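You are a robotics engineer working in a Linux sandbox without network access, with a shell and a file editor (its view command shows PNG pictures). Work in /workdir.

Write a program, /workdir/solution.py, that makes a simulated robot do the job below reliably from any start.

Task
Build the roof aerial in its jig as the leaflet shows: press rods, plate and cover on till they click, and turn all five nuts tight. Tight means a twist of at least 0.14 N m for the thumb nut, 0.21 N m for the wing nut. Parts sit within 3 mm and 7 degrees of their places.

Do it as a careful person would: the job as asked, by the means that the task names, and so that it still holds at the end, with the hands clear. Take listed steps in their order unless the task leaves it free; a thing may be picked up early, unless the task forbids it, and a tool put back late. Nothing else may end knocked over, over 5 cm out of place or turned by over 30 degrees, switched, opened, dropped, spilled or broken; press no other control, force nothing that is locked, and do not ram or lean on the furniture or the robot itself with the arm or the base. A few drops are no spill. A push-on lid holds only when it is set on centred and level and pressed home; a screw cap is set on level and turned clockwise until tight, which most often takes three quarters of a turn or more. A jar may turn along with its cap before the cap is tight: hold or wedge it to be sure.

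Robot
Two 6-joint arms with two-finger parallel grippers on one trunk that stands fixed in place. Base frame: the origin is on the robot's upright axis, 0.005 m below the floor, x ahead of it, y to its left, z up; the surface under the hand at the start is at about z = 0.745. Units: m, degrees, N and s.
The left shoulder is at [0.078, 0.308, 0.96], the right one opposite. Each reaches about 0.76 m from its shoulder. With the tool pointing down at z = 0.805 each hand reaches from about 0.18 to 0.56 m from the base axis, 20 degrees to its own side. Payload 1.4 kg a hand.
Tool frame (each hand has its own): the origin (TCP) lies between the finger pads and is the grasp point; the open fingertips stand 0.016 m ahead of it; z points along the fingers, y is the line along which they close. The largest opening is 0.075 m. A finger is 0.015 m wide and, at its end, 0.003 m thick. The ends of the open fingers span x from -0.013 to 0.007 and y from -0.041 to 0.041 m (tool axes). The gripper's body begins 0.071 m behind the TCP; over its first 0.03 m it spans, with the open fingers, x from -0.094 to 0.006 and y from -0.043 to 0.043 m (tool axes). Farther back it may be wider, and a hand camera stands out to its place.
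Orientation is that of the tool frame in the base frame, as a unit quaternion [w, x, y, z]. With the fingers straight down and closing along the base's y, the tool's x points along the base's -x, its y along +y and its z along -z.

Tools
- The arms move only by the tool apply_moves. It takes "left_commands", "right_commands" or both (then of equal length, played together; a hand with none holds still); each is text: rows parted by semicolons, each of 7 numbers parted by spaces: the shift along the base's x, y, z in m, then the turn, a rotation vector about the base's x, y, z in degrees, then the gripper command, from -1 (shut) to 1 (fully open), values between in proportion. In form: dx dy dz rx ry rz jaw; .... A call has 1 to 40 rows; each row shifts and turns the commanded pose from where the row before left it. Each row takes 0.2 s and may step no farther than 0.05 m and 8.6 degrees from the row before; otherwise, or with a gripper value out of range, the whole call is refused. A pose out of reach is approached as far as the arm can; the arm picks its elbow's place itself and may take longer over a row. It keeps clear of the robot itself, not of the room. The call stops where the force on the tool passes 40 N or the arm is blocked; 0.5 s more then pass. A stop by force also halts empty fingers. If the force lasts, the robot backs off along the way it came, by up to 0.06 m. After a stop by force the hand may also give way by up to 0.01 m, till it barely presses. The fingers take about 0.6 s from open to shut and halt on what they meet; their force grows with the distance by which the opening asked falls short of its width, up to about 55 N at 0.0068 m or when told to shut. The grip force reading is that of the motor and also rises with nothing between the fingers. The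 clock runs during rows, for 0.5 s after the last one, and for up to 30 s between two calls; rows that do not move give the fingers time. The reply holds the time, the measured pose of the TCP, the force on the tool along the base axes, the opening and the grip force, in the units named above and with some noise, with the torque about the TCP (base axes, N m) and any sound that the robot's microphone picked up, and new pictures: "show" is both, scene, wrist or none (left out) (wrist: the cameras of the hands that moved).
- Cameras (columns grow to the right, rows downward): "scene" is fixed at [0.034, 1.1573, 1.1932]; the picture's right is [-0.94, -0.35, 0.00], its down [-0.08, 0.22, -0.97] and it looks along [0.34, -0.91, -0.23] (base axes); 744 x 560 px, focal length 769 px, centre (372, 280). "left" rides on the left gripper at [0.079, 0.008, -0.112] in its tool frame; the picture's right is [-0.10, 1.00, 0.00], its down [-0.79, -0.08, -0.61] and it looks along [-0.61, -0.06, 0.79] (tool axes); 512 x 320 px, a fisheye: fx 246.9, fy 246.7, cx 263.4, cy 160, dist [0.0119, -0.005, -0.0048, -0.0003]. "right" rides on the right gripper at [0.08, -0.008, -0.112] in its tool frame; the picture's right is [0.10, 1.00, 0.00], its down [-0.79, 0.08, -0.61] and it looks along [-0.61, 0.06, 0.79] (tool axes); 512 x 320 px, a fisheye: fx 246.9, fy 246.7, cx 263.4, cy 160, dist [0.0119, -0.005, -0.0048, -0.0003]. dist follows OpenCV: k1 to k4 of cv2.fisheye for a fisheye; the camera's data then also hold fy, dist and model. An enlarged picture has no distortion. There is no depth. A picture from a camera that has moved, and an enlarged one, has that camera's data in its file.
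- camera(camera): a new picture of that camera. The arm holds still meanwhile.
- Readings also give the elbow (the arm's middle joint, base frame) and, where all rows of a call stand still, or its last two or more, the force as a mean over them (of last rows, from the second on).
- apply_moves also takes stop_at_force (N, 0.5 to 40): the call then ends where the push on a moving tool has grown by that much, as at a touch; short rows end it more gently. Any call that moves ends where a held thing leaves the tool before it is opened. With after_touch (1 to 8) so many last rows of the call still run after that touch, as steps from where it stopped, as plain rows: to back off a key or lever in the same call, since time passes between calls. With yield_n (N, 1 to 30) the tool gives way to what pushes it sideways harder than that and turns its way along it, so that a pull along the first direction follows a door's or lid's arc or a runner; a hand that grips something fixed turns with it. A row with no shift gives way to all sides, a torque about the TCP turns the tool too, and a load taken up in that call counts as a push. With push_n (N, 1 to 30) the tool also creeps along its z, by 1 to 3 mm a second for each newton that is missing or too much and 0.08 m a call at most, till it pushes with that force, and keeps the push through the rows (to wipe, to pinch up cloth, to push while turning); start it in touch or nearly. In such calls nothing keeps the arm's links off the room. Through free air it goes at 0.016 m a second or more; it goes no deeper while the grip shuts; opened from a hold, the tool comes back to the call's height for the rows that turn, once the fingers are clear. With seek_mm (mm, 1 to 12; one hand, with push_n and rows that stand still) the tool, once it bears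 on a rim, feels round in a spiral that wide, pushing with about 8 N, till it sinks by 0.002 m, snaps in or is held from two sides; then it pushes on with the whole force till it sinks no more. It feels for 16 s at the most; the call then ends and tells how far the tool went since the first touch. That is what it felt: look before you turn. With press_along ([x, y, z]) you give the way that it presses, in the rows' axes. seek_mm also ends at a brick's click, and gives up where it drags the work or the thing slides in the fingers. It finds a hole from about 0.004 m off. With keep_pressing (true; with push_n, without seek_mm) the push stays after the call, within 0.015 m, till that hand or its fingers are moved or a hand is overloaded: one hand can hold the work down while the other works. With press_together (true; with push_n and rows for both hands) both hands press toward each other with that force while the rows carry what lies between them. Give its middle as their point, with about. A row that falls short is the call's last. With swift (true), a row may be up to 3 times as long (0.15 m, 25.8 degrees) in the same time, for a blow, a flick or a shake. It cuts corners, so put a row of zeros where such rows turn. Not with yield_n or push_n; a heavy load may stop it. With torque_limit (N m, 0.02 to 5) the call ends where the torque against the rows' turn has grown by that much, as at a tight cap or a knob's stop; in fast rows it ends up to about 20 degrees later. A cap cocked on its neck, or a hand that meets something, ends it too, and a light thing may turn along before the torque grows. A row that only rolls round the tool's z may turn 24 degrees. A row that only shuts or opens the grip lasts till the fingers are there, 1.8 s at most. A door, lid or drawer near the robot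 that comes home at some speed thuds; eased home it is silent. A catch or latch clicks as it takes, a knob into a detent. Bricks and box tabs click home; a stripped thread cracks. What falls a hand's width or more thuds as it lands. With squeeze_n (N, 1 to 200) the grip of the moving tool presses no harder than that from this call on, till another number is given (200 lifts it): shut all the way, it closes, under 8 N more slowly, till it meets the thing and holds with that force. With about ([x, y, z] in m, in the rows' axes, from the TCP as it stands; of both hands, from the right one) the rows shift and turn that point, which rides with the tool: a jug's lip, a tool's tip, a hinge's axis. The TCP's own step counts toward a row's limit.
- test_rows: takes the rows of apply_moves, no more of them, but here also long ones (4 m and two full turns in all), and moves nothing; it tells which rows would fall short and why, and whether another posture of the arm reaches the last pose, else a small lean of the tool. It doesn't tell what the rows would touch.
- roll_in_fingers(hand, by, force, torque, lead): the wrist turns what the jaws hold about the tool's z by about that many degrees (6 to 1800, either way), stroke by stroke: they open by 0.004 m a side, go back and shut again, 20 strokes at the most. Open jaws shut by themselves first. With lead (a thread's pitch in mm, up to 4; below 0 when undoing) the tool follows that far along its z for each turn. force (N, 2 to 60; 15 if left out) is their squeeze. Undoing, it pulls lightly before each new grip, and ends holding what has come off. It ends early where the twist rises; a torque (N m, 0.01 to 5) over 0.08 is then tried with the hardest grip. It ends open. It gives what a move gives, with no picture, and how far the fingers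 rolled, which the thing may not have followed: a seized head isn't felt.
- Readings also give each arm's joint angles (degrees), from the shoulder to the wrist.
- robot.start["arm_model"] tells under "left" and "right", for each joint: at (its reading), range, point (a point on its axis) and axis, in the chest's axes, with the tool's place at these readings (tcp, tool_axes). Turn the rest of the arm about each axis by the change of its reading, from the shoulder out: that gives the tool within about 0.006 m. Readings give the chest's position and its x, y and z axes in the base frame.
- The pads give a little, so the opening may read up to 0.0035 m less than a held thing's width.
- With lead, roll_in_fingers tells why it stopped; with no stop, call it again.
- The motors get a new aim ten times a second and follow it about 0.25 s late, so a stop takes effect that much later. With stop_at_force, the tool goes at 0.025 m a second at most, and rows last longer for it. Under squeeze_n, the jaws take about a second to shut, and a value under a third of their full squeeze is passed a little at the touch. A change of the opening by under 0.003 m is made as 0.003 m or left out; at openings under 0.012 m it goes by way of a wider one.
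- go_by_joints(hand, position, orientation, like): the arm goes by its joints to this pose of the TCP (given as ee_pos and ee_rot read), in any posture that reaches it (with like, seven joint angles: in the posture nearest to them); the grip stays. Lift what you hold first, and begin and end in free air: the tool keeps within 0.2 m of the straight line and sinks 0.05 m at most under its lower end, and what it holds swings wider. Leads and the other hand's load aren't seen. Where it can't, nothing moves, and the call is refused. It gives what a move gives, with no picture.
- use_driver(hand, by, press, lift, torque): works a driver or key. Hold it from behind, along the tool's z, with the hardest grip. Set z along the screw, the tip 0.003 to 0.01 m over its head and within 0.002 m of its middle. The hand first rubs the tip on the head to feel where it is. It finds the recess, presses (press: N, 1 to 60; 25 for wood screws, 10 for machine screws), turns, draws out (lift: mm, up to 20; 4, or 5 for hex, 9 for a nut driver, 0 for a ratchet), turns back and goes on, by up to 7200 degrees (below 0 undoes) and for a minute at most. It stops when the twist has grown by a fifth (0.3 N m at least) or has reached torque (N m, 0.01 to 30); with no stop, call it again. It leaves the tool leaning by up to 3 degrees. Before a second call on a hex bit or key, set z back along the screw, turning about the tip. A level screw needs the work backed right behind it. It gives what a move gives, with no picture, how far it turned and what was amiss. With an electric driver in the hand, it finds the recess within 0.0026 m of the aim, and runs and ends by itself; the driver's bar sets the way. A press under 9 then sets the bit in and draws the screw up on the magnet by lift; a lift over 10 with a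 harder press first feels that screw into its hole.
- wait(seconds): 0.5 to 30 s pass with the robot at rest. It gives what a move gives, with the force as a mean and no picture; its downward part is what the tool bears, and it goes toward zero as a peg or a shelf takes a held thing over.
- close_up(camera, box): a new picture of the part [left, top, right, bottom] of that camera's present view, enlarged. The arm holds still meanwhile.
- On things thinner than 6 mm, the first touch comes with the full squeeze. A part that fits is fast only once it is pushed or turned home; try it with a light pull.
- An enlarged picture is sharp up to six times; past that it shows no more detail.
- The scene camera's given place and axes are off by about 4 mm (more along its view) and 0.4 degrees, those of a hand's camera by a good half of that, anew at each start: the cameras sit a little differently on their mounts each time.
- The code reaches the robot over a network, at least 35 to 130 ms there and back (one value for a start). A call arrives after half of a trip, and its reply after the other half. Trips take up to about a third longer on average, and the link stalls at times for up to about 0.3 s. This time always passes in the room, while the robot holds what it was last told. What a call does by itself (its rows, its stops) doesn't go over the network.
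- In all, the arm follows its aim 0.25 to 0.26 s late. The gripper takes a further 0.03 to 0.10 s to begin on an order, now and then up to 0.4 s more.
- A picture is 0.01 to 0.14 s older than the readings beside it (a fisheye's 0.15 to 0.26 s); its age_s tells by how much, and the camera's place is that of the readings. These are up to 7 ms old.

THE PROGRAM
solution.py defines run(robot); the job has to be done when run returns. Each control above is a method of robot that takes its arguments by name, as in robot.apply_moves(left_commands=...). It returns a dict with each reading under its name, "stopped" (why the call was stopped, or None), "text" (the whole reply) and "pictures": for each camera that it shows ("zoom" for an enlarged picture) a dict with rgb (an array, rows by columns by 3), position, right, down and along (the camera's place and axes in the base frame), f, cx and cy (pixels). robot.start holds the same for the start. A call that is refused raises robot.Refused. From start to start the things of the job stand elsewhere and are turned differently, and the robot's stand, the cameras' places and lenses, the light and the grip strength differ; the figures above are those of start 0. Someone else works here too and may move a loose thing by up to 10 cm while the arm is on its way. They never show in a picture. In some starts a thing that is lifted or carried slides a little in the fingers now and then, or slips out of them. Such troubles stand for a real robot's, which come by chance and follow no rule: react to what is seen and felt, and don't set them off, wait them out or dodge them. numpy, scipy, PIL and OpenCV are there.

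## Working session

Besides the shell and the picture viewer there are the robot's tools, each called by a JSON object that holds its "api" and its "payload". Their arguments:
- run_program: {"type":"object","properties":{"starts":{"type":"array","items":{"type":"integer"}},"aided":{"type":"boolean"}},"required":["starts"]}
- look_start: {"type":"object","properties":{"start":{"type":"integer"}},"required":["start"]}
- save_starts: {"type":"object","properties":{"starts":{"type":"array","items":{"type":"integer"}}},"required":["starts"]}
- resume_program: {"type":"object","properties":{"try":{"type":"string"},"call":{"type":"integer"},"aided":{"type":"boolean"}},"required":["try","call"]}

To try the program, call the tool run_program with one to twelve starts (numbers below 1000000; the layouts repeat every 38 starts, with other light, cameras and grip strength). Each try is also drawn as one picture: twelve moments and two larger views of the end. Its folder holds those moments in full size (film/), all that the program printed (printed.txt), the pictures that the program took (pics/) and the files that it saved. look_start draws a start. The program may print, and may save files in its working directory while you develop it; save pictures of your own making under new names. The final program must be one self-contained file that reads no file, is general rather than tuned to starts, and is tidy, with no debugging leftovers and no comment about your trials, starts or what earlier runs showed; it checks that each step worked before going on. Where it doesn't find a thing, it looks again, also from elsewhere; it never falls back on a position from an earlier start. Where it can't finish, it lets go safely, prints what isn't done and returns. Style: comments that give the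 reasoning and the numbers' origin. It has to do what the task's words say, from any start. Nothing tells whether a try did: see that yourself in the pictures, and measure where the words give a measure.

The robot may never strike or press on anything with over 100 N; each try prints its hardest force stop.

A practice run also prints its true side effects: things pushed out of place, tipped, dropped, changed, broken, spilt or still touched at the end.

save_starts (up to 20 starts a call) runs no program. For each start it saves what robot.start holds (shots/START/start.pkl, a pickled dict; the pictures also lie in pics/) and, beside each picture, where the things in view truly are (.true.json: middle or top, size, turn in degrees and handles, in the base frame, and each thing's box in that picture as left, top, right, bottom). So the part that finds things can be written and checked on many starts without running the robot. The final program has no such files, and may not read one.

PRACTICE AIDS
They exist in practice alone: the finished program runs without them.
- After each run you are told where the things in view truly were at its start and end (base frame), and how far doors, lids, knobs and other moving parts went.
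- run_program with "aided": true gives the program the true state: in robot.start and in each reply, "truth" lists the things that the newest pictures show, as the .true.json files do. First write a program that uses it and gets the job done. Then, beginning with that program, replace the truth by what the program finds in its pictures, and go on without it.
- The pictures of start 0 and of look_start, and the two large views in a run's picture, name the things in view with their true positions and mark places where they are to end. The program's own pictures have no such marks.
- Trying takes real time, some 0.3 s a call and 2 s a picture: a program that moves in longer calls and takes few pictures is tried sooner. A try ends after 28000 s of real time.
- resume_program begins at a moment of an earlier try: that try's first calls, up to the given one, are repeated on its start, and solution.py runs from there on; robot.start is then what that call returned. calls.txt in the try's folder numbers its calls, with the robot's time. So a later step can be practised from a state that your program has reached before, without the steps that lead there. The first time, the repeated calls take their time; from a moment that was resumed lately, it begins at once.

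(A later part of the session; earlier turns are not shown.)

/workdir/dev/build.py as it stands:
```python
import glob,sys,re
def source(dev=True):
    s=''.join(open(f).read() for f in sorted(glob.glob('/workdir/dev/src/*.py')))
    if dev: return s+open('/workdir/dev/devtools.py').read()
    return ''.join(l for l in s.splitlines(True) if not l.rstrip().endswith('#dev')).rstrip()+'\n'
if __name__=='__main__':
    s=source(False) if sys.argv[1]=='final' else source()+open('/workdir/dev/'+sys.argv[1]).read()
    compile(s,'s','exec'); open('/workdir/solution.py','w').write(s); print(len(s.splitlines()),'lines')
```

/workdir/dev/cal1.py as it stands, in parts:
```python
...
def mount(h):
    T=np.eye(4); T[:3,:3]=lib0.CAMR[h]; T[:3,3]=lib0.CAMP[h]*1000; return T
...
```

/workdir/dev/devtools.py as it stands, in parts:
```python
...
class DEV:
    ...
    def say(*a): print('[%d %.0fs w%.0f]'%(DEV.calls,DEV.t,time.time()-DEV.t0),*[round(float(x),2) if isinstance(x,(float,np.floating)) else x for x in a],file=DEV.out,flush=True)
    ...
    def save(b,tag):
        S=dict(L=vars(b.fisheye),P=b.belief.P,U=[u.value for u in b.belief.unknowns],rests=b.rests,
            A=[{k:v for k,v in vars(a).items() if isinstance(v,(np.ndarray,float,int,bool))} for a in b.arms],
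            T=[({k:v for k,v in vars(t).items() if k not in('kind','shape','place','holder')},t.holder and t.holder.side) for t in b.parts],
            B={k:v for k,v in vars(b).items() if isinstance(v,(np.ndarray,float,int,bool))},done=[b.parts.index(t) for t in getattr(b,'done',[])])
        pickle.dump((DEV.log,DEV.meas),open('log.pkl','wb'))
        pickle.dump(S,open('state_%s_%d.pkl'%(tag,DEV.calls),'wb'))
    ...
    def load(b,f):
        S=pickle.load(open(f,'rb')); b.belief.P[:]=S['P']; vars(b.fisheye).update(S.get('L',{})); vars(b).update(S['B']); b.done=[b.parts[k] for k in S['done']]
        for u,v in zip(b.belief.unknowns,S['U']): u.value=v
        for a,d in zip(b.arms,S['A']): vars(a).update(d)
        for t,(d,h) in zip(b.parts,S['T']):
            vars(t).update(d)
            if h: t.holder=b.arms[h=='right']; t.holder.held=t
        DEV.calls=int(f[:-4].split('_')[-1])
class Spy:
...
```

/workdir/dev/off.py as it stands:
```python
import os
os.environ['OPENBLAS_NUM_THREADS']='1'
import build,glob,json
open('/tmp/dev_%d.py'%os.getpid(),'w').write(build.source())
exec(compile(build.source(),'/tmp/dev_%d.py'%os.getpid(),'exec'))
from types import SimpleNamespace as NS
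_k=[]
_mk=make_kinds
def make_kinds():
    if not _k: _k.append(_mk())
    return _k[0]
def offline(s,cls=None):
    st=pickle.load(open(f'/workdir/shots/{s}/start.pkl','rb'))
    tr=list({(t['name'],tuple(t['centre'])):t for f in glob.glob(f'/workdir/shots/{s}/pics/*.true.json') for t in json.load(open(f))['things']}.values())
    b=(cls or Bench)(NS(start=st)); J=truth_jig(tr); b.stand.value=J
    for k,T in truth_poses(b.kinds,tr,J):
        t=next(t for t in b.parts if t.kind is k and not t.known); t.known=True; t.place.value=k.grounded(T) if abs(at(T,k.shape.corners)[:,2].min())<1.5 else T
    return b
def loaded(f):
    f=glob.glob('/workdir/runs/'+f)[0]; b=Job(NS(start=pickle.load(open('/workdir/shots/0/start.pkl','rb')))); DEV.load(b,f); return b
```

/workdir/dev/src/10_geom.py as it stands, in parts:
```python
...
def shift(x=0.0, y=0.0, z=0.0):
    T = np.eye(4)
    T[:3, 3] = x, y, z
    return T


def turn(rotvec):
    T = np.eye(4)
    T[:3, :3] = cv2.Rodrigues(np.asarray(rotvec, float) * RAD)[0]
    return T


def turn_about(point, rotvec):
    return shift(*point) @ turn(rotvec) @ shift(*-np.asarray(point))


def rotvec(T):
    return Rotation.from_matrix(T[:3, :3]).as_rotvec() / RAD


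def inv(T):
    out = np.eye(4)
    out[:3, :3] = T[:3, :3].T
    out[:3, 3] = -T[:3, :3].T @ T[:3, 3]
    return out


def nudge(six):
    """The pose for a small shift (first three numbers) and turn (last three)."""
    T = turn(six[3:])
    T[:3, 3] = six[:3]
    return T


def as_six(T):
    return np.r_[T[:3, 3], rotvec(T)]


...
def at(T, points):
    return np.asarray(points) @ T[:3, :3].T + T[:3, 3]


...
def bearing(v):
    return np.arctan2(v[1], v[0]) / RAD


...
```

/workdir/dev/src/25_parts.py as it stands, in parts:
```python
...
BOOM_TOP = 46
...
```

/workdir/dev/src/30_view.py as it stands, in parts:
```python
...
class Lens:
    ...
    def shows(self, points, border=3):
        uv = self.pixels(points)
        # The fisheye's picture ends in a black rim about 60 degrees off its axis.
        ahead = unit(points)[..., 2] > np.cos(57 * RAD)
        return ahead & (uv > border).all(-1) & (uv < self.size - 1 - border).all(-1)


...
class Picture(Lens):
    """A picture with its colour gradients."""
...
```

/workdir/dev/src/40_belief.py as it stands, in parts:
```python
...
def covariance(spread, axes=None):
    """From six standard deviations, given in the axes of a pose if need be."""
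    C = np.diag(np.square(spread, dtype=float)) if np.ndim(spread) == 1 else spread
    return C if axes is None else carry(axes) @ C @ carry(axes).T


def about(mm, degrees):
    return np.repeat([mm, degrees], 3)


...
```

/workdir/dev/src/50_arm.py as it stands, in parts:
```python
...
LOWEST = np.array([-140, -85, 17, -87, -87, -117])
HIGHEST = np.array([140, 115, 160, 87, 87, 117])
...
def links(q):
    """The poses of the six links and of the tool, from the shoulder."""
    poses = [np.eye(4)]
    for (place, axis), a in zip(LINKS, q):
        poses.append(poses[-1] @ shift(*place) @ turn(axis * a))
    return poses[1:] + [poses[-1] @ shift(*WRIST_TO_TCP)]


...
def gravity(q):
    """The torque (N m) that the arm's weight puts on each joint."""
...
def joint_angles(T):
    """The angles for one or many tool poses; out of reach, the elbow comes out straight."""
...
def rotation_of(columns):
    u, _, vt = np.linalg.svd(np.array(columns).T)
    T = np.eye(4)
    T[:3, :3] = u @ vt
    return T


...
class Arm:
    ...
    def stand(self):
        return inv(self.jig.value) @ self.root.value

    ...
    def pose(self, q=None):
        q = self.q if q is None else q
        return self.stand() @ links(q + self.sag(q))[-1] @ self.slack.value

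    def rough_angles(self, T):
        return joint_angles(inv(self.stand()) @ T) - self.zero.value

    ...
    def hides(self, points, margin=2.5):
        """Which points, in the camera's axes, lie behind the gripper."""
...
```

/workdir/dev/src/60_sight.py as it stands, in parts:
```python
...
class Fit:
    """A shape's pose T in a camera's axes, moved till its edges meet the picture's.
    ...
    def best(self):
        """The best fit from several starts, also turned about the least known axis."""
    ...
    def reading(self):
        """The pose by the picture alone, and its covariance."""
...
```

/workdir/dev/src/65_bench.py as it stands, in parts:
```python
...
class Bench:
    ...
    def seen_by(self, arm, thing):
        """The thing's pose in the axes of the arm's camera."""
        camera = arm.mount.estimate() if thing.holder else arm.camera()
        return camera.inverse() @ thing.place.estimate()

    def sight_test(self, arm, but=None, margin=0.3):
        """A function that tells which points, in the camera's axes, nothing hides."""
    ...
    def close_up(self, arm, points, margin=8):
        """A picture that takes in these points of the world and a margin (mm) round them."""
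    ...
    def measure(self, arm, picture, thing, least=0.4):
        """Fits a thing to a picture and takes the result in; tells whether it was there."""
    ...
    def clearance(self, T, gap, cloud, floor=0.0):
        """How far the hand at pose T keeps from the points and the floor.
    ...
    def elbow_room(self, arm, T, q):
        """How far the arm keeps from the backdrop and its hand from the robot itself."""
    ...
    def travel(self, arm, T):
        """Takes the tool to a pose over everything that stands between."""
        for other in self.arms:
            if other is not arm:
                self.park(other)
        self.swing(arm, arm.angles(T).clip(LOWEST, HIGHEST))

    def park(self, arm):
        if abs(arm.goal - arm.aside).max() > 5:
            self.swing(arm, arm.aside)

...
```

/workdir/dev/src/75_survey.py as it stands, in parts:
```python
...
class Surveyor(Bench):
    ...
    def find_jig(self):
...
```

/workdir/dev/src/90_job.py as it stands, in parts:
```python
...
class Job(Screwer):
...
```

```bash
cd /workdir/dev; ls ../runs/032_start1/pics | tail -4; cat ../runs/032_start1/pics/$(ls ../runs/032_start1/pics | grep json | sed -n 100p); cat > t19.py <<'E'
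from t14 import *
from PIL import Image
np.set_printoptions(precision=1)
r='032_start1'
log,meas=pickle.load(open(f'../runs/{r}/log.pkl','rb')); b=loaded(r+'/state_right*'); arm=b.arms[0]; arm.slack.value=np.eye(4)
calls=[l.split() for l in open(f'../runs/{r}/calls.txt')]; pc=[int(c[0]) for c in calls if c[3] in('camera','close_up')]
files=[f for f in sorted(glob.glob(f'../runs/{r}/pics/*.json')) if '000_' not in f and 'true' not in f]
print(len(pc),len(files))
have={m['call'] for m in meas if m['score']>.7}
for c,f in zip(pc,files):
    if 80<c<237 and c not in have:
        d=json.load(open(f)); d['rgb']=np.array(Image.open(f[:-4]+'png').convert('RGB'))
        given = shift(*np.multiply(d["position"], 1000)) @ rotation_of([d["right"], d["down"], d["along"]])
        arm.motors = joint_angles(inv(arm.shoulder) @ given @ inv(arm.given_mount)); arm.play=np.zeros(6)
        g=b.seen_by(arm,b.jig)
        fit=Fit(Picture(d),b.jig.shape,g.T,covariance(about(8,.5),arm.pose()),b.sight_test(arm,b.jig)).best()
        print(c,arm.motors,round(fit.score,2))
        if fit.score>.7: meas.append(dict(call=c,side='left',thing=-1,motors=arm.motors,play=arm.play,score=fit.score,read=fit.reading()))
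pickle.dump((log,meas),open(f'../runs/{r}/log.pkl','wb'))
J=offline(1).stand.value
M=[m for m in meas if m['side']==arm.side and m['thing']==-1 and m['score']>.7 and m['call']>80]
for m in sorted(M,key=lambda m:m['motors'][2]):
    q=m['motors']-m['play']; rd=arm.shoulder@links(q)[-1]
    if q[2]>72 and m['call']%6>1: continue
    C=inv(m['read'][0]); Cm=arm.pose(q)@arm.mount.value; roll=rotvec(Cm@inv(C))[1]; C=turn_about([0,0,46],Y*roll)@C
    tr=J@C@inv(arm.mount.value)
    md=arm.shoulder@links(q+[0,0,0,5,.8,-3.3]+arm.give.value*gravity(q))[-1]
    print(m['call'],q.round(),'tcp',rd[:3,3].round(),'dpos',tr[:3,3]-rd[:3,3],'less wrist',tr[:3,3]-md[:3,3],rotvec(tr@inv(md)),'dq',joint_angles(inv(arm.shoulder)@tr)-q)
E
python t19.py
```

```text
432_zoom.json
432_zoom.png
434_zoom.json
434_zoom.png
{"position": [0.4292, 0.2169, 0.95], "right": [0.9939, 0.0493, -0.0992], "down": [0.1103, -0.5227, 0.8454], "along": [-0.0102, -0.8511, -0.5248], "f": 457.7, "cx": 140.7, "cy": 405.0, "age_s": 0.215}217 217
81 [-33.4  53.3  45.1  70.6  14.6  40.2] 0.83
111 [-23.8  54.5  45.7  78.6  -5.8 -13. ] 0.79
113 [-23.4  54.3  52.7  71.7  -5.8 -13. ] 0.77
115 [-23.4  54.2  50.2  74.5  -5.8 -12.9] 0.78
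172 [-43.6  60.2  34.9  55.8  -5.    9.2] 0.81
174 [-43.6  58.6  44.8  47.3  -5.    9.3] 0.81
176 [-43.6  59.5  38.6  52.2  -5.    9.2] 0.81
178 [-33.8  57.7  38.7  74.9   3.8  -2.6] 0.79
180 [-34.3  56.1  49.5  65.4   3.8  -2.4] 0.79
182 [-34.2  56.9  43.2  70.4   3.8  -2.5] 0.79
220 [-27.7  58.3  43.2  69.4 -20.8  80.9] 0.8
222 [-27.7  59.   48.1  63.7 -20.8  80.9] 0.8
224 [-27.7  58.8  45.8  66.1 -20.8  80.7] 0.79
172 [-44.  60.  35.  56.  -5.   9.] tcp [ 463. -113.  899.] dpos [ -0.4  24.9 -15.4] less wrist [14.   4.5  1.8] [-0.3 -1.2  0.7] dq [ 1.2  2.8 -3.5  6.4  1.2 -3.9]
176 [-44.  60.  39.  52.  -5.   9.] tcp [ 465. -115.  890.] dpos [ -0.7  24.  -18.9] less wrist [13.9  3.4 -1.3] [ 0.  -1.2  0.5] dq [ 1.   3.2 -3.7  6.4  1.4 -4. ]
178 [-34.  58.  39.  75.   4.  -3.] tcp [472.  40. 890.] dpos [-7.8 18.  -5.3] less wrist [9.3 0.9 0.6] [-0.1 -1.2  0.4] dq [ 0.5  2.6 -3.2  5.9  1.3 -3.5]
182 [-34.  57.  43.  70.   4.  -2.] tcp [472.  36. 876.] dpos [-4.1 19.7 -4.3] less wrist [13.1  2.2  1.9] [-0.1 -1.2  0.6] dq [ 0.9  3.6 -5.3  7.   1.3 -3.7]
220 [-28.  58.  43.  69. -21.  81.] tcp [477. -32. 896.] dpos [ -8.5  16.2 -11.6] less wrist [11.1  2.7  0.7] [-0.3 -1.2 -0.5] dq [ 0.8  3.6 -5.1  7.1  1.1 -4.7]
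174 [-44.  59.  45.  47.  -5.   9.] tcp [ 463. -113.  870.] dpos [  2.   21.8 -15.4] less wrist [16.8  0.9  1.9] [-0.3 -1.2  0.4] dq [ 1.1  4.4 -6.6  7.9  1.2 -4.2]
81 [-33.  53.  45.  71.  15.  40.] tcp [482.  39. 897.] dpos [-6.6 19.4 -3.6] less wrist [12.7  2.   4. ] [-0.3 -1.2  0.4] dq [ 0.9  3.2 -4.9  6.8  1.  -3.8]
111 [-24.  55.  46.  79.  -6. -13.] tcp [468. 113. 888.] dpos [-4.8 15.3  0.2] less wrist [13.7  1.8  3.2] [-0.2 -1.1  0.9] dq [ 0.8  4.3 -7.2  7.9  1.1 -3.2]
224 [-28.  59.  46.  66. -21.  81.] tcp [479. -32. 881.] dpos [ -7.4  14.3 -11.1] less wrist [12.5  0.7  1.3] [ 0.4 -1.1  0.4] dq [ 0.5  4.1 -6.4  7.9  1.8 -3.4]
85 [-33.  54.  47.  67.  15.  40.] tcp [489.  40. 880.] dpos [-6.2 17.7 -4.7] less wrist [13.5  0.2  3.2] [-0.4 -1.2  0.2] dq [ 0.8  3.5 -5.4  6.9  0.9 -3.9]
222 [-28.  59.  48.  64. -21.  81.] tcp [479. -32. 869.] dpos [ -7.1  14.9 -11.3] less wrist [12.9  1.3  1. ] [-0.5 -1.2  0.2] dq [ 0.8  3.4 -4.7  6.6  1.  -3.9]
180 [-34.  56.  49.  65.   4.  -2.] tcp [468.  37. 856.] dpos [-2.  18.9 -2.9] less wrist [15.6  1.2  3. ] [-0.3 -1.2  0.5] dq [ 1.   3.8 -6.1  7.4  1.1 -3.9]
115 [-23.  54.  50.  74.  -6. -13.] tcp [468. 115. 871.] dpos [-5.4 13.4 -0. ] less wrist [13.5 -0.1  3. ] [-0.  -1.1  0.2] dq [ 0.5  4.1 -6.8  7.8  1.3 -3.6]
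157 [-24.  53.  52.  75.   5.  33.] tcp [464. 112. 873.] dpos [-5.6 13.6 -0.2] less wrist [15.1 -0.2  2.1] [-0.5 -1.2  0.2] dq [ 0.7  4.1 -6.6  7.3  0.8 -3.8]
153 [-24.  51.  52.  77.   5.  33.] tcp [459. 115. 888.] dpos [-5.1 13.2  0.5] less wrist [15.3 -0.5  2.6] [-0.6 -1.2 -0. ] dq [ 0.7  4.2 -6.8  7.3  0.8 -4. ]
113 [-23.  54.  53.  72.  -6. -13.] tcp [469. 115. 858.] dpos [-5.8 13.1  0.2] less wrist [13.3 -0.5  3.3] [-0.1 -1.1  0.1] dq [ 0.4  3.8 -6.3  7.6  1.3 -3.6]
83 [-33.  53.  54.  63.  15.  40.] tcp [482.  41. 861.] dpos [-4.1 16.5 -4.8] less wrist [15.8 -1.3  2.6] [-0.5 -1.2  0.1] dq [ 0.8  3.9 -6.   7.   0.9 -4. ]
155 [-24.  53.  55.  72.   5.  33.] tcp [463. 113. 859.] dpos [-5.  13.6  0.1] less wrist [15.8 -0.3  2.4] [-0.5 -1.2  0.3] dq [ 0.7  4.1 -6.7  7.4  0.8 -3.7]
214 [-34.  45.  61.  65.   2. -47.] tcp [468.  72. 896.] dpos [ 3.6 13.1 -2.4] less wrist [19.5 -2.3  3.6] [-0.3 -1.2  0.3] dq [ 0.9  4.9 -7.7  7.9  1.2 -4. ]
208 [-20.  46.  63.  67.  -9.  73.] tcp [475.  77. 893.] dpos [-5.  10.3 -4.6] less wrist [17.4 -1.3  3.1] [-0.3 -1.1  0.3] dq [ 0.5  4.3 -6.8  7.5  1.  -3.5]
218 [-33.  46.  63.  62.   2. -48.] tcp [472.  74. 877.] dpos [ 1.9 10.9 -1.9] less wrist [18.2 -4.5  4.2] [-0.3 -1.2 -0.1] dq [ 0.6  4.6 -7.5  7.9  1.1 -4. ]
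190 [-28.  43.  64.  65. -12. -52.] tcp [463.  82. 893.] dpos [ 2.7 12.7 -3.1] less wrist [20.1 -1.5  3.4] [-0.1 -1.1  0.3] dq [ 0.9  5.  -7.9  8.2  1.3 -3.9]
93 [-45.  44.  64.  51.  17.  51.] tcp [438. -51. 895.] dpos [ 5.9 17.1 -8.1] less wrist [22.4 -4.1  4.6] [ 0.  -1.2  0.3] dq [ 1.2  5.3 -8.5  8.4  1.2 -4.4]
212 [-20.  47.  65.  64.  -9.  73.] tcp [476.  76. 875.] dpos [-4.4  9.8 -4.9] less wrist [18.2 -1.8  2.8] [-0.6 -1.2 -0. ] dq [ 0.6  4.4 -6.9  7.4  0.7 -3.9]
135 [-41.  44.  66.  38.   6.   2.] tcp [478. -49. 900.] dpos [  7.9  16.2 -10.9] less wrist [23.3 -3.7  5.4] [-0.4 -1.2 -0.1] dq [ 1.3  5.1 -8.2  8.3  0.5 -4.8]
210 [-20.  47.  66.  61.  -9.  73.] tcp [479.  75. 864.] dpos [-4.5  9.5 -4.7] less wrist [18.4 -2.2  3.3] [-0.4 -1.1  0.1] dq [ 0.5  4.4 -7.1  7.7  0.9 -3.8]
194 [-29.  44.  66.  62. -12. -52.] tcp [462.  80. 875.] dpos [ 4.4 12.5 -3.5] less wrist [21.9 -1.8  2.9] [-0.2 -1.1  0.2] dq [ 1.   5.2 -8.3  8.3  1.2 -4.1]
216 [-34.  46.  67.  59.   2. -48.] tcp [469.  75. 861.] dpos [ 3.3 10.8 -1.7] less wrist [19.8 -4.8  4.2] [-0.3 -1.2 -0.1] dq [ 0.7  4.7 -7.8  8.1  1.1 -4.1]
139 [-42.  44.  68.  35.   6.   3.] tcp [475. -54. 885.] dpos [  9.7  16.2 -10.3] less wrist [25.1 -4.1  6. ] [-0.8 -1.2  0.1] dq [ 1.5  5.  -8.1  8.1  0.3 -4.6]
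192 [-29.  44.  68.  60. -12. -52.] tcp [463.  80. 866.] dpos [ 3.7 12.8 -3. ] less wrist [21.4 -1.6  3.5] [-0.2 -1.1  0.3] dq [ 0.9  4.9 -7.9  8.2  1.2 -4. ]
97 [-44.  44.  68.  47.  17.  50.] tcp [440. -46. 877.] dpos [ 5.7 17.  -9.1] less wrist [22.5 -4.3  3.5] [ 0.  -1.2  0.3] dq [ 1.2  5.1 -7.9  8.1  1.3 -4.4]
95 [-44.  44.  70.  45.  17.  51.] tcp [439. -48. 868.] dpos [ 5.5 16.  -7.3] less wrist [22.4 -5.5  5.4] [-0.2 -1.2  0.2] dq [ 1.1  4.8 -7.9  8.1  1.1 -4.4]
137 [-42.  45.  70.  32.   6.   3.] tcp [474. -54. 873.] dpos [  8.5  15.9 -10.6] less wrist [24.1 -4.5  5.7] [-0.5 -1.2  0.1] dq [ 1.3  4.9 -7.9  8.2  0.6 -4.6]
87 [-8. 39. 71. 67.  4. 61.] tcp [481. 217. 891.] dpos [-3.9  4.1 -2.3] less wrist [21.  -2.8  2. ] [-0.8 -1.1 -0.1] dq [ 0.2  5.  -7.5  7.3  0.1 -3.7]
123 [-23.  41.  71.  74.  -2. -59.] tcp [437. 174. 887.] dpos [5.1 7.8 2. ] less wrist [22.1 -3.4  2.6] [-0.4 -1.2  0.5] dq [ 0.7  5.2 -8.3  7.8  0.9 -3.6]
127 [-23.  41.  74.  70.  -2. -59.] tcp [434. 174. 870.] dpos [5.9 7.7 1.2] less wrist [23.  -3.6  1.7] [-0.4 -1.2  0.1] dq [ 0.7  5.1 -8.1  7.6  1.  -3.9]
109 [-16.  41.  75.  57. -12.  69.] tcp [471. 106. 875.] dpos [-1.9  6.2 -4.6] less wrist [21.2 -3.8  3.1] [-0.6 -1.1 -0. ] dq [ 0.3  4.8 -7.4  7.6  0.6 -3.7]
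91 [-9. 39. 76. 63.  4. 62.] tcp [471. 209. 872.] dpos [-1.7  4.6 -2.3] less wrist [23.3 -2.7  1.5] [-0.7 -1.1  0.2] dq [ 0.3  5.2 -7.9  7.5  0.3 -3.4]
121 [-16.  38.  78.  51.  -5.  25.] tcp [475. 147. 874.] dpos [-0.9  7.9 -4.2] less wrist [22.2 -3.6  3. ] [-0.5 -1.1  0.1] dq [ 0.4  4.8 -7.3  7.6  0.6 -3.6]
151 [-25.  36.  81.  59. -21. -55.] tcp [427. 102. 874.] dpos [ 4.4  9.  -2.4] less wrist [22.4 -4.   2.8] [-0.2 -1.1  0. ] dq [ 0.6  4.7 -7.2  7.6  1.3 -3.9]
204 [-31.  37.  83.  58.  29.  83.] tcp [445. 121. 861.] dpos [ 0.9 11.9 -0.8] less wrist [22.3 -3.1  3.3] [-0.2 -1.2  0.2] dq [ 1.   4.2 -6.4  6.7  1.  -4.1]
133 [-24.  31.  91.  49.   5. -58.] tcp [460. 183. 874.] dpos [ 3.4  7.4 -2.7] less wrist [21.9 -4.4  2.4] [-0.3 -1.1  0.1] dq [ 0.6  4.2 -5.9  6.6  0.9 -3.8]
168 [-19.  31.  91.  39.  -3.  29.] tcp [460. 129. 865.] dpos [-0.4  9.7 -5.3] less wrist [22.5 -3.2  3.8] [-0.5 -1.1  0. ] dq [ 0.6  4.1 -6.1  7.   0.6 -3.9]
234 [ -0.  33.  94.  54. -18.  99.] tcp [462. 205. 864.] dpos [-2.  -2.4 -3.3] less wrist [22.  -4.6  2.6] [-0.2 -1.1  0.1] dq [-0.5  4.1 -6.   6.6  0.6 -2.6]
186 [-19.  28.  96.  43. -10. -16.] tcp [422. 155. 863.] dpos [ 1.5  7.6 -2.5] less wrist [22.3 -5.   3. ] [-0.1 -1.1 -0. ] dq [ 0.3  4.2 -6.1  6.9  1.1 -3.6]
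145 [-21.  22. 101.  38.   3.  30.] tcp [427. 148. 877.] dpos [-0.9  8.8 -5.9] less wrist [21.9 -4.6  1.9] [-0.4 -1.1 -0.1] dq [ 0.5  3.9 -5.   6.   0.6 -3.9]
198 [-28.  26. 103.  43.  11. -54.] tcp [421. 186. 860.] dpos [ 4.7  7.5 -0.5] less wrist [22.  -5.3  2.5] [-0.2 -1.1  0. ] dq [ 0.7  3.9 -5.3  6.2  1.  -4. ]
103 [ -9.  22. 106.  40. -11. 108.] tcp [453. 166. 880.] dpos [-2.1  3.3 -8.7] less wrist [22.2 -2.2  2. ] [-0.6 -1.1  0.3] dq [ 0.3  3.9 -4.8  5.7  0.4 -3.3]
228 [-20.  19. 108.  39.  21.  72.] tcp [424. 192. 865.] dpos [-2.6  6.9 -4.5] less wrist [21.8 -4.7  2.3] [-0.4 -1.1 -0.1] dq [ 0.5  3.7 -4.7  5.6  0.5 -3.9]
162 [-10.  16. 114.  26.  -4.  20.] tcp [429. 209. 867.] dpos [-0.5  4.8 -8. ] less wrist [23.7 -4.3  1.5] [-0.3 -1.1  0.1] dq [ 0.   4.3 -5.1  5.9  0.7 -3.2]
```

```bash
cd /workdir/dev; cat > r8.py <<'E'
def run(robot):
    DEV.out=open('out.txt','w'); DEV.draw=False
    import traceback
    b=Job(Spy(robot)); rnd=np.random.default_rng(1)
    try:
        b.find_jig(); DEV.save(b,'s')
        cloud=b.cloud()
        for arm in b.arms:
            n=0
            for want in [100,85,90,80,95,75,70,65,60,55,50,45,40,36,32,32,40,48,56,64]:
              for _ in range(20000):
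                y=rnd.uniform(-120,280)*arm.sign
                T=shift(rnd.uniform(-90,120),y,rnd.uniform(110,200))@turn(Z*rnd.choice([0,0,90,-90,45,-45]))@turn(X*rnd.uniform(-15,15))@turn(Y*(180+rnd.uniform(-30,20)))
                q=arm.rough_angles(T)
                if abs(q[2]-want)>2 or (q<LOWEST+5).any() or (q>HIGHEST-5).any(): continue
                if not(b.clearance(T,75,cloud)>15 and b.elbow_room(arm,T,q)>10): continue
                pts=at(inv(T@arm.mount.value),[(0,y-70,46),(0,y,46),(0,y+70,46)])
                if not b.fisheye.shows(pts,15).all() or arm.hides(pts).sum()>0: continue
                try: b.travel(arm,T)
                except GiveUp: continue
                pic=b.close_up(arm,[(0,y-110,46),(0,y+110,46)]); g=b.seen_by(arm,b.jig)
                if want>72: b.measure(arm,pic,b.jig,0.65)
                else:
                    fit=Fit(pic,b.jig.shape,g.T,covariance(about(8,.6),arm.pose()),b.sight_test(arm,b.jig)).best()
                    DEV.fit(b,arm,b.jig,fit,g,None)
                DEV.say('pose',n,arm.q,arm.trim[0]); break
            DEV.save(b,arm.side)
        for a in b.arms: b.park(a)
    except Exception: DEV.say(traceback.format_exc())
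E
python build.py r8.py
```

```text
2378 lines
```

{"api": "run_program", "payload": {"starts": [1,0,8,15,18,19], "aided": true}}

```text
start 1: the program ran to its end; ended at 113 s after 96 calls; force stops 0; side effects: none; picture: runs/033_start1/film.png
truly, at the start (base frame, m): dipole loop middle [0.501, -0.403, 0.765], turned -85.0 degrees; balun board middle [0.581, 0.189, 0.766], turned 5.0 degrees; reflector grid middle [0.509, -0.481, 0.807], turned 95.0 degrees; nylon washer middle [0.404, -0.224, 0.761], turned -85.0 degrees; mast saddle middle [0.569, -0.269, 0.756], turned -85.0 degrees; mast strap middle [0.631, -0.263, 0.767], turned -85.0 degrees; short director rod middle [0.345, 0.344, 0.762], turned -85.0 degrees; short director rod middle [0.573, 0.428, 0.757], turned -76.0 degrees; medium director rod middle [0.352, 0.268, 0.762], turned -85.0 degrees; medium director rod middle [0.518, 0.322, 0.762], turned -85.0 degrees; medium director rod middle [0.341, 0.382, 0.762], turned -85.0 degrees; long director rod middle [0.348, 0.306, 0.762], turned -85.0 degrees; long director rod middle [0.514, 0.36, 0.762], turned -85.0 degrees; terminal plate middle [0.316, 0.176, 0.766], turned -17.0 degrees; thumb nut middle [0.604, 0.046, 0.757], turned -145.0 degrees; thumb nut middle [0.406, -0.088, 0.757], turned 161.0 degrees
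truly, at the end (base frame, m): dipole loop middle [0.501, -0.403, 0.765], turned -85.0 degrees; balun board middle [0.581, 0.189, 0.766], turned 5.0 degrees; reflector grid middle [0.509, -0.481, 0.807], turned 95.0 degrees; nylon washer middle [0.404, -0.224, 0.761], turned -85.0 degrees; mast saddle middle [0.569, -0.269, 0.756], turned -85.0 degrees; mast strap middle [0.631, -0.263, 0.767], turned -85.0 degrees; short director rod middle [0.345, 0.344, 0.762], turned -85.0 degrees; short director rod middle [0.573, 0.428, 0.757], turned -76.0 degrees; medium director rod middle [0.352, 0.268, 0.762], turned -85.0 degrees; medium director rod middle [0.518, 0.322, 0.762], turned -85.0 degrees; medium director rod middle [0.341, 0.382, 0.762], turned -85.0 degrees; long director rod middle [0.348, 0.306, 0.762], turned -85.0 degrees; long director rod middle [0.514, 0.36, 0.762], turned -85.0 degrees; terminal plate middle [0.316, 0.176, 0.766], turned -17.0 degrees; thumb nut middle [0.604, 0.046, 0.757], turned -145.0 degrees; thumb nut middle [0.406, -0.088, 0.757], turned 161.0 degrees

start 0: the program ran to its end; ended at 111 s after 96 calls; force stops 0; side effects: none; picture: runs/033_start0/film.png
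truly, at the start (base frame, m): dipole loop middle [0.465, -0.477, 0.773], turned -94.0 degrees; balun board middle [0.637, 0.095, 0.774], turned -4.0 degrees; reflector grid middle [0.459, -0.556, 0.815], turned 86.0 degrees; nylon washer middle [0.397, -0.285, 0.769], turned -94.0 degrees; mast saddle middle [0.553, -0.355, 0.764], turned -94.0 degrees; mast strap middle [0.615, -0.359, 0.775], turned -94.0 degrees; short director rod middle [0.429, 0.285, 0.77], turned -94.0 degrees; short director rod middle [0.72, 0.142, 0.765], turned -36.0 degrees; medium director rod middle [0.424, 0.209, 0.77], turned -94.0 degrees; medium director rod middle [0.596, 0.236, 0.77], turned -94.0 degrees; medium director rod middle [0.518, 0.317, 0.765], turned -93.0 degrees; long director rod middle [0.427, 0.247, 0.77], turned -94.0 degrees; long director rod middle [0.599, 0.274, 0.77], turned -94.0 degrees; terminal plate middle [0.363, 0.14, 0.774], turned -92.0 degrees; thumb nut middle [0.505, -0.167, 0.765], turned -77.0 degrees; thumb nut middle [0.413, -0.052, 0.765], turned -108.0 degrees
truly, at the end (base frame, m): dipole loop middle [0.465, -0.477, 0.773], turned -94.0 degrees; balun board middle [0.637, 0.095, 0.774], turned -4.0 degrees; reflector grid middle [0.459, -0.556, 0.815], turned 86.0 degrees; nylon washer middle [0.397, -0.285, 0.769], turned -94.0 degrees; mast saddle middle [0.553, -0.355, 0.764], turned -94.0 degrees; mast strap middle [0.615, -0.359, 0.775], turned -94.0 degrees; short director rod middle [0.429, 0.285, 0.77], turned -94.0 degrees; short director rod middle [0.72, 0.142, 0.765], turned -36.0 degrees; medium director rod middle [0.424, 0.209, 0.77], turned -94.0 degrees; medium director rod middle [0.596, 0.236, 0.77], turned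 -94.0 degrees; medium director rod middle [0.518, 0.317, 0.765], turned -93.0 degrees; long director rod middle [0.427, 0.247, 0.77], turned -94.0 degrees; long director rod middle [0.599, 0.274, 0.77], turned -94.0 degrees; terminal plate middle [0.363, 0.14, 0.774], turned -92.0 degrees; thumb nut middle [0.505, -0.167, 0.765], turned -77.0 degrees; thumb nut middle [0.413, -0.052, 0.765], turned -108.0 degrees

start 8: the program ran to its end; ended at 109 s after 96 calls; force stops 0; side effects: none; picture: runs/033_start8/film.png
truly, at the start (base frame, m): dipole loop middle [0.483, -0.442, 0.763], turned -96.0 degrees; balun board middle [0.683, 0.121, 0.764], turned -6.0 degrees; reflector grid middle [0.474, -0.52, 0.805], turned 84.0 degrees; nylon washer middle [0.425, -0.247, 0.759], turned -96.0 degrees; mast saddle middle [0.577, -0.325, 0.754], turned -96.0 degrees; mast strap middle [0.639, -0.332, 0.766], turned -96.0 degrees; short director rod middle [0.484, 0.321, 0.76], turned -96.0 degrees; short director rod middle [0.645, 0.226, 0.76], turned -96.0 degrees; medium director rod middle [0.476, 0.245, 0.76], turned -96.0 degrees; medium director rod middle [0.649, 0.264, 0.76], turned -96.0 degrees; medium director rod middle [0.489, 0.359, 0.76], turned -96.0 degrees; long director rod middle [0.48, 0.283, 0.76], turned -96.0 degrees; long director rod middle [0.653, 0.302, 0.76], turned -96.0 degrees; terminal plate middle [0.411, 0.177, 0.764], turned 143.0 degrees; thumb nut middle [0.362, -0.043, 0.755], turned -98.0 degrees; thumb nut middle [0.502, -0.081, 0.755], turned 18.0 degrees
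truly, at the end (base frame, m): dipole loop middle [0.483, -0.442, 0.763], turned -96.0 degrees; balun board middle [0.683, 0.121, 0.764], turned -6.0 degrees; reflector grid middle [0.474, -0.52, 0.805], turned 84.0 degrees; nylon washer middle [0.425, -0.247, 0.759], turned -96.0 degrees; mast saddle middle [0.577, -0.325, 0.754], turned -96.0 degrees; mast strap middle [0.639, -0.332, 0.766], turned -96.0 degrees; short director rod middle [0.484, 0.321, 0.76], turned -96.0 degrees; short director rod middle [0.645, 0.226, 0.76], turned -96.0 degrees; medium director rod middle [0.476, 0.245, 0.76], turned -96.0 degrees; medium director rod middle [0.649, 0.264, 0.76], turned -96.0 degrees; medium director rod middle [0.489, 0.359, 0.76], turned -96.0 degrees; long director rod middle [0.48, 0.283, 0.76], turned -96.0 degrees; long director rod middle [0.653, 0.302, 0.76], turned -96.0 degrees; terminal plate middle [0.411, 0.177, 0.764], turned 143.0 degrees; thumb nut middle [0.362, -0.043, 0.755], turned -98.0 degrees; thumb nut middle [0.502, -0.081, 0.755], turned 18.0 degrees

start 15: the program ran to its end; ended at 108 s after 96 calls; force stops 0; side effects: none; picture: runs/033_start15/film.png
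truly, at the start (base frame, m): dipole loop middle [0.506, -0.319, 0.778], turned -91.0 degrees; balun board middle [0.647, 0.262, 0.779], turned -1.0 degrees; reflector grid middle [0.505, -0.398, 0.82], turned 89.0 degrees; nylon washer middle [0.428, -0.131, 0.774], turned -91.0 degrees; mast saddle middle [0.587, -0.192, 0.769], turned -91.0 degrees; mast strap middle [0.649, -0.193, 0.781], turned -91.0 degrees; short director rod middle [0.575, 0.496, 0.77], turned 45.0 degrees; short director rod middle [0.715, 0.314, 0.77], turned 35.0 degrees; medium director rod middle [0.428, 0.364, 0.775], turned -91.0 degrees; medium director rod middle [0.598, 0.401, 0.775], turned -91.0 degrees; medium director rod middle [0.387, 0.505, 0.77], turned -11.0 degrees; long director rod middle [0.428, 0.402, 0.775], turned -91.0 degrees; long director rod middle [0.599, 0.439, 0.775], turned -91.0 degrees; terminal plate middle [0.394, 0.29, 0.779], turned -87.0 degrees; thumb nut middle [0.469, 0.019, 0.77], turned -178.0 degrees; terminal cover middle [0.418, 0.102, 0.777], turned 34.0 degrees
truly, at the end (base frame, m): dipole loop middle [0.506, -0.319, 0.778], turned -91.0 degrees; balun board middle [0.647, 0.262, 0.779], turned -1.0 degrees; reflector grid middle [0.505, -0.398, 0.82], turned 89.0 degrees; nylon washer middle [0.428, -0.131, 0.774], turned -91.0 degrees; mast saddle middle [0.587, -0.192, 0.769], turned -91.0 degrees; mast strap middle [0.649, -0.193, 0.781], turned -91.0 degrees; short director rod middle [0.575, 0.496, 0.77], turned 45.0 degrees; short director rod middle [0.715, 0.314, 0.77], turned 35.0 degrees; medium director rod middle [0.428, 0.364, 0.775], turned -91.0 degrees; medium director rod middle [0.598, 0.401, 0.775], turned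 -91.0 degrees; medium director rod middle [0.387, 0.505, 0.77], turned -11.0 degrees; long director rod middle [0.428, 0.402, 0.775], turned -91.0 degrees; long director rod middle [0.599, 0.439, 0.775], turned -91.0 degrees; terminal plate middle [0.394, 0.29, 0.779], turned -87.0 degrees; thumb nut middle [0.469, 0.019, 0.77], turned -178.0 degrees; thumb nut middle [0.552, 0.107, 0.77], turned 9.0 degrees

start 18: the program ran to its end; ended at 105 s after 96 calls; force stops 0; side effects: none; picture: runs/033_start18/film.png
truly, at the start (base frame, m): dipole loop middle [0.498, -0.328, 0.767], turned -94.0 degrees; balun board middle [0.672, 0.244, 0.768], turned -4.0 degrees; reflector grid middle [0.493, -0.407, 0.809], turned 86.0 degrees; nylon washer middle [0.431, -0.136, 0.763], turned -94.0 degrees; mast saddle middle [0.33, -0.202, 0.758], turned -100.0 degrees; mast strap middle [0.648, -0.211, 0.77], turned -94.0 degrees; short director rod middle [0.464, 0.434, 0.764], turned -94.0 degrees; short director rod middle [0.629, 0.347, 0.764], turned -94.0 degrees; medium director rod middle [0.459, 0.358, 0.764], turned -94.0 degrees; medium director rod middle [0.631, 0.385, 0.764], turned -94.0 degrees; medium director rod middle [0.467, 0.472, 0.764], turned -94.0 degrees; long director rod middle [0.496, 0.513, 0.75], turned 86.0 degrees; long director rod middle [0.709, 0.481, 0.759], turned 103.0 degrees; terminal plate middle [0.424, 0.277, 0.768], turned -106.0 degrees; thumb nut middle [0.659, 0.059, 0.759], turned -46.0 degrees; thumb nut middle [0.667, 0.133, 0.759], turned -131.0 degrees
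truly, at the end (base frame, m): dipole loop middle [0.498, -0.328, 0.767], turned -94.0 degrees; balun board middle [0.672, 0.244, 0.768], turned -4.0 degrees; reflector grid middle [0.493, -0.407, 0.809], turned 86.0 degrees; nylon washer middle [0.431, -0.136, 0.763], turned -94.0 degrees; mast saddle middle [0.33, -0.202, 0.758], turned -100.0 degrees; mast strap middle [0.648, -0.211, 0.77], turned -94.0 degrees; short director rod middle [0.464, 0.434, 0.764], turned -94.0 degrees; short director rod middle [0.629, 0.347, 0.764], turned -94.0 degrees; medium director rod middle [0.459, 0.358, 0.764], turned -94.0 degrees; medium director rod middle [0.631, 0.385, 0.764], turned -94.0 degrees; medium director rod middle [0.467, 0.472, 0.764], turned -94.0 degrees; long director rod middle [0.496, 0.513, 0.75], turned 86.0 degrees; long director rod middle [0.709, 0.481, 0.759], turned 103.0 degrees; terminal plate middle [0.424, 0.277, 0.768], turned -106.0 degrees; thumb nut middle [0.659, 0.059, 0.759], turned -46.0 degrees; thumb nut middle [0.667, 0.133, 0.759], turned -131.0 degrees

start 19: the program ran to its end; ended at 108 s after 96 calls; force stops 0; side effects: none; picture: runs/033_start19/film.png
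truly, at the start (base frame, m): dipole loop middle [0.509, -0.335, 0.768], turned -85.0 degrees; balun board middle [0.589, 0.257, 0.769], turned 5.0 degrees; reflector grid middle [0.516, -0.413, 0.81], turned 95.0 degrees; nylon washer middle [0.412, -0.156, 0.764], turned -85.0 degrees; mast saddle middle [0.577, -0.201, 0.759], turned -85.0 degrees; mast strap middle [0.638, -0.195, 0.771], turned -85.0 degrees; short director rod middle [0.354, 0.412, 0.765], turned -85.0 degrees; short director rod middle [0.651, 0.338, 0.76], turned -173.0 degrees; medium director rod middle [0.361, 0.337, 0.765], turned -85.0 degrees; medium director rod middle [0.527, 0.39, 0.765], turned -85.0 degrees; medium director rod middle [0.49, 0.488, 0.76], turned 74.0 degrees; long director rod middle [0.357, 0.374, 0.765], turned -85.0 degrees; long director rod middle [0.523, 0.428, 0.765], turned -85.0 degrees; terminal plate middle [0.343, 0.262, 0.769], turned 92.0 degrees; thumb nut middle [0.367, 0.187, 0.76], turned -167.0 degrees; thumb nut middle [0.42, 0.078, 0.76], turned -131.0 degrees
truly, at the end (base frame, m): dipole loop middle [0.509, -0.335, 0.768], turned -85.0 degrees; balun board middle [0.589, 0.257, 0.769], turned 5.0 degrees; reflector grid middle [0.516, -0.413, 0.81], turned 95.0 degrees; nylon washer middle [0.412, -0.156, 0.764], turned -85.0 degrees; mast saddle middle [0.577, -0.201, 0.759], turned -85.0 degrees; mast strap middle [0.638, -0.195, 0.771], turned -85.0 degrees; short director rod middle [0.354, 0.412, 0.765], turned -85.0 degrees; short director rod middle [0.651, 0.338, 0.76], turned -173.0 degrees; medium director rod middle [0.361, 0.337, 0.765], turned -85.0 degrees; medium director rod middle [0.527, 0.39, 0.765], turned -85.0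 degrees; medium director rod middle [0.49, 0.488, 0.76], turned 74.0 degrees; long director rod middle [0.357, 0.374, 0.765], turned -85.0 degrees; long director rod middle [0.523, 0.428, 0.765], turned -85.0 degrees; terminal plate middle [0.343, 0.262, 0.769], turned 92.0 degrees; thumb nut middle [0.367, 0.187, 0.76], turned -167.0 degrees; thumb nut middle [0.42, 0.078, 0.76], turned -131.0 degrees
```

```bash
cd /workdir/dev; cat > t20.py <<'E'
from off import *
from scipy.optimize import least_squares
np.set_printoptions(precision=1)
QREF=np.array([0,15,90,75,0,0.])
def load(r,k):
    log,meas=pickle.load(open(f'../runs/{r}/log.pkl','rb')); b=loaded(r+'/state_right*'); arm=b.arms[k]
    return [m for m in meas if m['side']==arm.side and m['thing']==-1 and m['score']>.7],arm,b.stand.value
def fitit(M,arm,J,use,model=None):
    q=np.array([m['motors']-m['play'] for m in M]); g=np.array([gravity(x) for x in q])
    W=[np.linalg.cholesky(np.linalg.inv(m['read'][1]+covariance([0,0,0,0,5,0],shift(0,0,BOOM_TOP))+covariance(about(.35,.06),arm.pose(x)))).T for m,x in zip(M,q)]
    pri=np.array([[25,25,25,1.5,1.5,1.5],[.5,.5,.5,3,3,3],[1e-4,.03,.03,.3,.4,1e-4],about(1,.2),[30,30,30,.05,.05,3]])
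    def un(x): return x.reshape(5,6)*pri+[np.zeros(6),np.zeros(6),[0,.06,.06,.65,1,0],np.zeros(6),np.zeros(6)]
    def res(x,raw=False):
        root,zero,give,mount,jig=un(x); out=[]; S=inv(J@nudge(jig))@arm.shoulder
        for m,w,a,u in zip(M,W,q+zero+give*g,use):
            if not(u or raw): continue
            T=S@(model(nudge(root),a) if model else nudge(root)@links(a)[-1]); E=T@arm.mount.value@nudge(mount)@m['read'][0]
            c=shift(0,np.clip(T[1,3],-280,280),46)@turn(Z*(a[0]+bearing(S[:3,0])))
            out.append(as_six(inv(c)@E@c) if raw else w@as_six(E))
        ref=((nudge(root)@links(QREF+zero+give*gravity(QREF))[-1])-links(QREF)[-1])[:3,3]
        return np.array(out) if raw else np.r_[np.ravel(out),x,ref/2.5]
    r=least_squares(res,np.zeros(30),method='lm',max_nfev=200)
    return un(r.x),res(r.x,True),2*r.cost
RUNS=['033_start%d'%s for s in(1,0,8,15,18,19)]
if __name__=='__main__':
  for r in RUNS:
    for k in(0,1):
        M,arm,J=load(r,k); M.sort(key=lambda m:-m['motors'][2])
        p,R,c=fitit(M,arm,J,[m['motors'][2]>68 for m in M])
        p2,_,c2=fitit(M,arm,J,[True]*len(M))
        print(r,k,len(M),'chi',round(c),round(c2),'root',p[0],'zero',p[1],'jig',(J@nudge(p[4]))[:3,3])
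        print('    ',' '.join('%.0f:%.1f'%(m['motors'][2],x[0]) for m,x in zip(M,R) if m['motors'][2]<76))
E
python t20.py
```

```text
033_start1 0 21 chi 45 1024 root [22.5 -5.1 -1.7  0.1  0.   0.2] zero [ 0.  -0.2  0.5  4.6  0.6 -3.4] jig [466.3 -62.  746.7]
     70:-0.1 65:-0.2 62:6.2 60:4.1 57:9.3 55:7.8 50:6.4 48:10.8 44:11.8 40:15.3 38:16.5 38:16.3 34:16.3 31:13.6
033_start1 1 21 chi 47 242 root [-0.5  1.1  5.3  0.1 -0.   0.4] zero [ 0.  -0.2  0.6 -1.1 -1.5 -0.9] jig [465.3 -62.2 747. ]
     73:-0.3 72:-0.7 65:-1.3 64:-0.7 61:0.3 55:-2.8 53:-0.8 49:-1.0 48:-0.1 45:-2.4 39:-0.3 39:-0.5 38:-0.7 34:-0.4 32:-1.5
033_start0 0 21 chi 59 312 root [-5.9 -4.3  5.5 -1.   0.  -0. ] zero [-0.  -0.3  0.7 -2.5  0.5 -3.8] jig [ 485.4 -137.3  759. ]
     75:0.6 69:-0.4 64:0.7 63:2.0 59:0.5 56:0.6 54:1.6 49:2.3 48:1.9 44:2.2 40:0.3 40:2.1 35:4.0 33:3.5 29:2.5
033_start0 1 21 chi 34 91 root [-1.2  0.6  2.2  0.  -0.2 -0.1] zero [-0.  -0.1  0.  -0.6  0.7  2.6] jig [ 484.4 -136.2  755.4]
     73:0.7 69:0.7 66:0.3 64:0.3 59:-0.6 56:1.0 54:-1.3 51:-1.2 50:1.6 43:-0.1 41:2.0 41:-2.2 36:-0.1 31:2.9 28:0.3
033_start8 0 21 chi 21 791 root [16.7  0.3 -1.2  0.2  0.3  0.1] zero [ 0.  -0.2 -0.   3.8 -0.5 -0.9] jig [ 520.1 -102.2  746.5]
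     75:0.4 70:-0.3 64:0.9 63:0.0 58:1.8 56:1.0 53:1.4 49:2.9 48:1.5 46:4.5 41:3.4 40:0.0 37:6.4 32:6.5 29:6.3
033_start8 1 21 chi 35 181 root [ 3.8  1.8  1.  -0.2  0.1  0.3] zero [ 0.  -0.2  0.1  0.6 -1.   1.3] jig [ 520.5 -102.4  746.2]
     69:-0.3 66:-0.0 64:0.2 60:0.6 57:0.7 53:3.1 50:0.5 50:0.9 45:0.3 40:-0.7 38:1.2 34:3.0 33:0.7 30:1.8
033_start15 0 21 chi 37 142 root [-3.8  4.2  2.7  0.6  0.1  0.1] zero [ 0.  -0.  -0.4 -0.7 -0.6  4.4] jig [505.3  24.1 758.4]
     75:-0.6 70:0.2 65:0.2 65:-0.2 58:-1.0 54:-0.0 52:-1.5 50:-1.4 47:-0.3 44:-0.3 40:-0.6 38:-0.9 34:-1.6 32:-3.1 31:-1.0
033_start15 1 21 chi 128 553 root [-9.2 12.5 -0.8  0.6 -0.   0.2] zero [ 0.  -0.3 -1.2 -1.1 -4.1  2.5] jig [510.1  24.4 760.1]
     75:-0.6 68:-2.0 65:0.1 64:-0.6 61:-1.4 57:-0.8 54:2.8 48:-3.5 48:-1.9 43:3.2 42:-2.3 39:-3.5 37:0.2 32:-0.8 31:-3.2
033_start18 0 21 chi 5 172 root [-3.   4.6  2.6  0.1 -0.  -0.2] zero [-0.  -0.1 -0.  -0.9 -0.6  2.1] jig [517.7  12.5 749.2]
     76:-0.0 68:-1.5 63:-0.8 62:0.1 57:1.7 55:-0.9 53:-0.9 51:-0.6 48:-0.7 42:-1.0 41:-3.1 40:-0.5 36:0.2 34:-0.6 29:1.0
033_start18 1 21 chi 9 156 root [10.7  3.6  0.3  0.1 -0.2 -0.1] zero [-0.  -0.1  0.2  2.1 -0.7  1.6] jig [519.3  12.1 748. ]
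     74:-0.4 69:0.3 62:0.6 62:0.6 61:2.1 56:2.6 56:0.7 49:2.6 49:1.4 45:0.6 42:1.6 38:2.5 35:2.9 35:4.2 32:5.2
033_start19 0 21 chi 23 583 root [11.8 -7.6  1.2 -0.4 -0.1 -0.1] zero [-0.   0.2  0.   2.6  3.   0.7] jig [476.7   5.4 750.2]
     74:-0.4 71:-0.1 63:-0.3 62:0.6 61:1.5 55:-0.5 55:1.0 50:0.9 49:1.4 45:1.5 40:4.9 38:4.9 37:8.4 32:5.1 30:7.9
033_start19 1 21 chi 23 340 root [-1.3  4.9 -0.5  0.3 -0.2  0.5] zero [ 0.1 -0.4 -0.1 -0.5 -2.1  2.5] jig [477.3   6.1 751.5]
     75:-0.3 69:-0.4 64:-1.6 64:-0.2 57:0.6 53:0.2 53:0.4 50:0.1 49:0.2 43:2.0 41:-0.3 41:4.4 36:0.7 33:-0.3 31:-0.1
```

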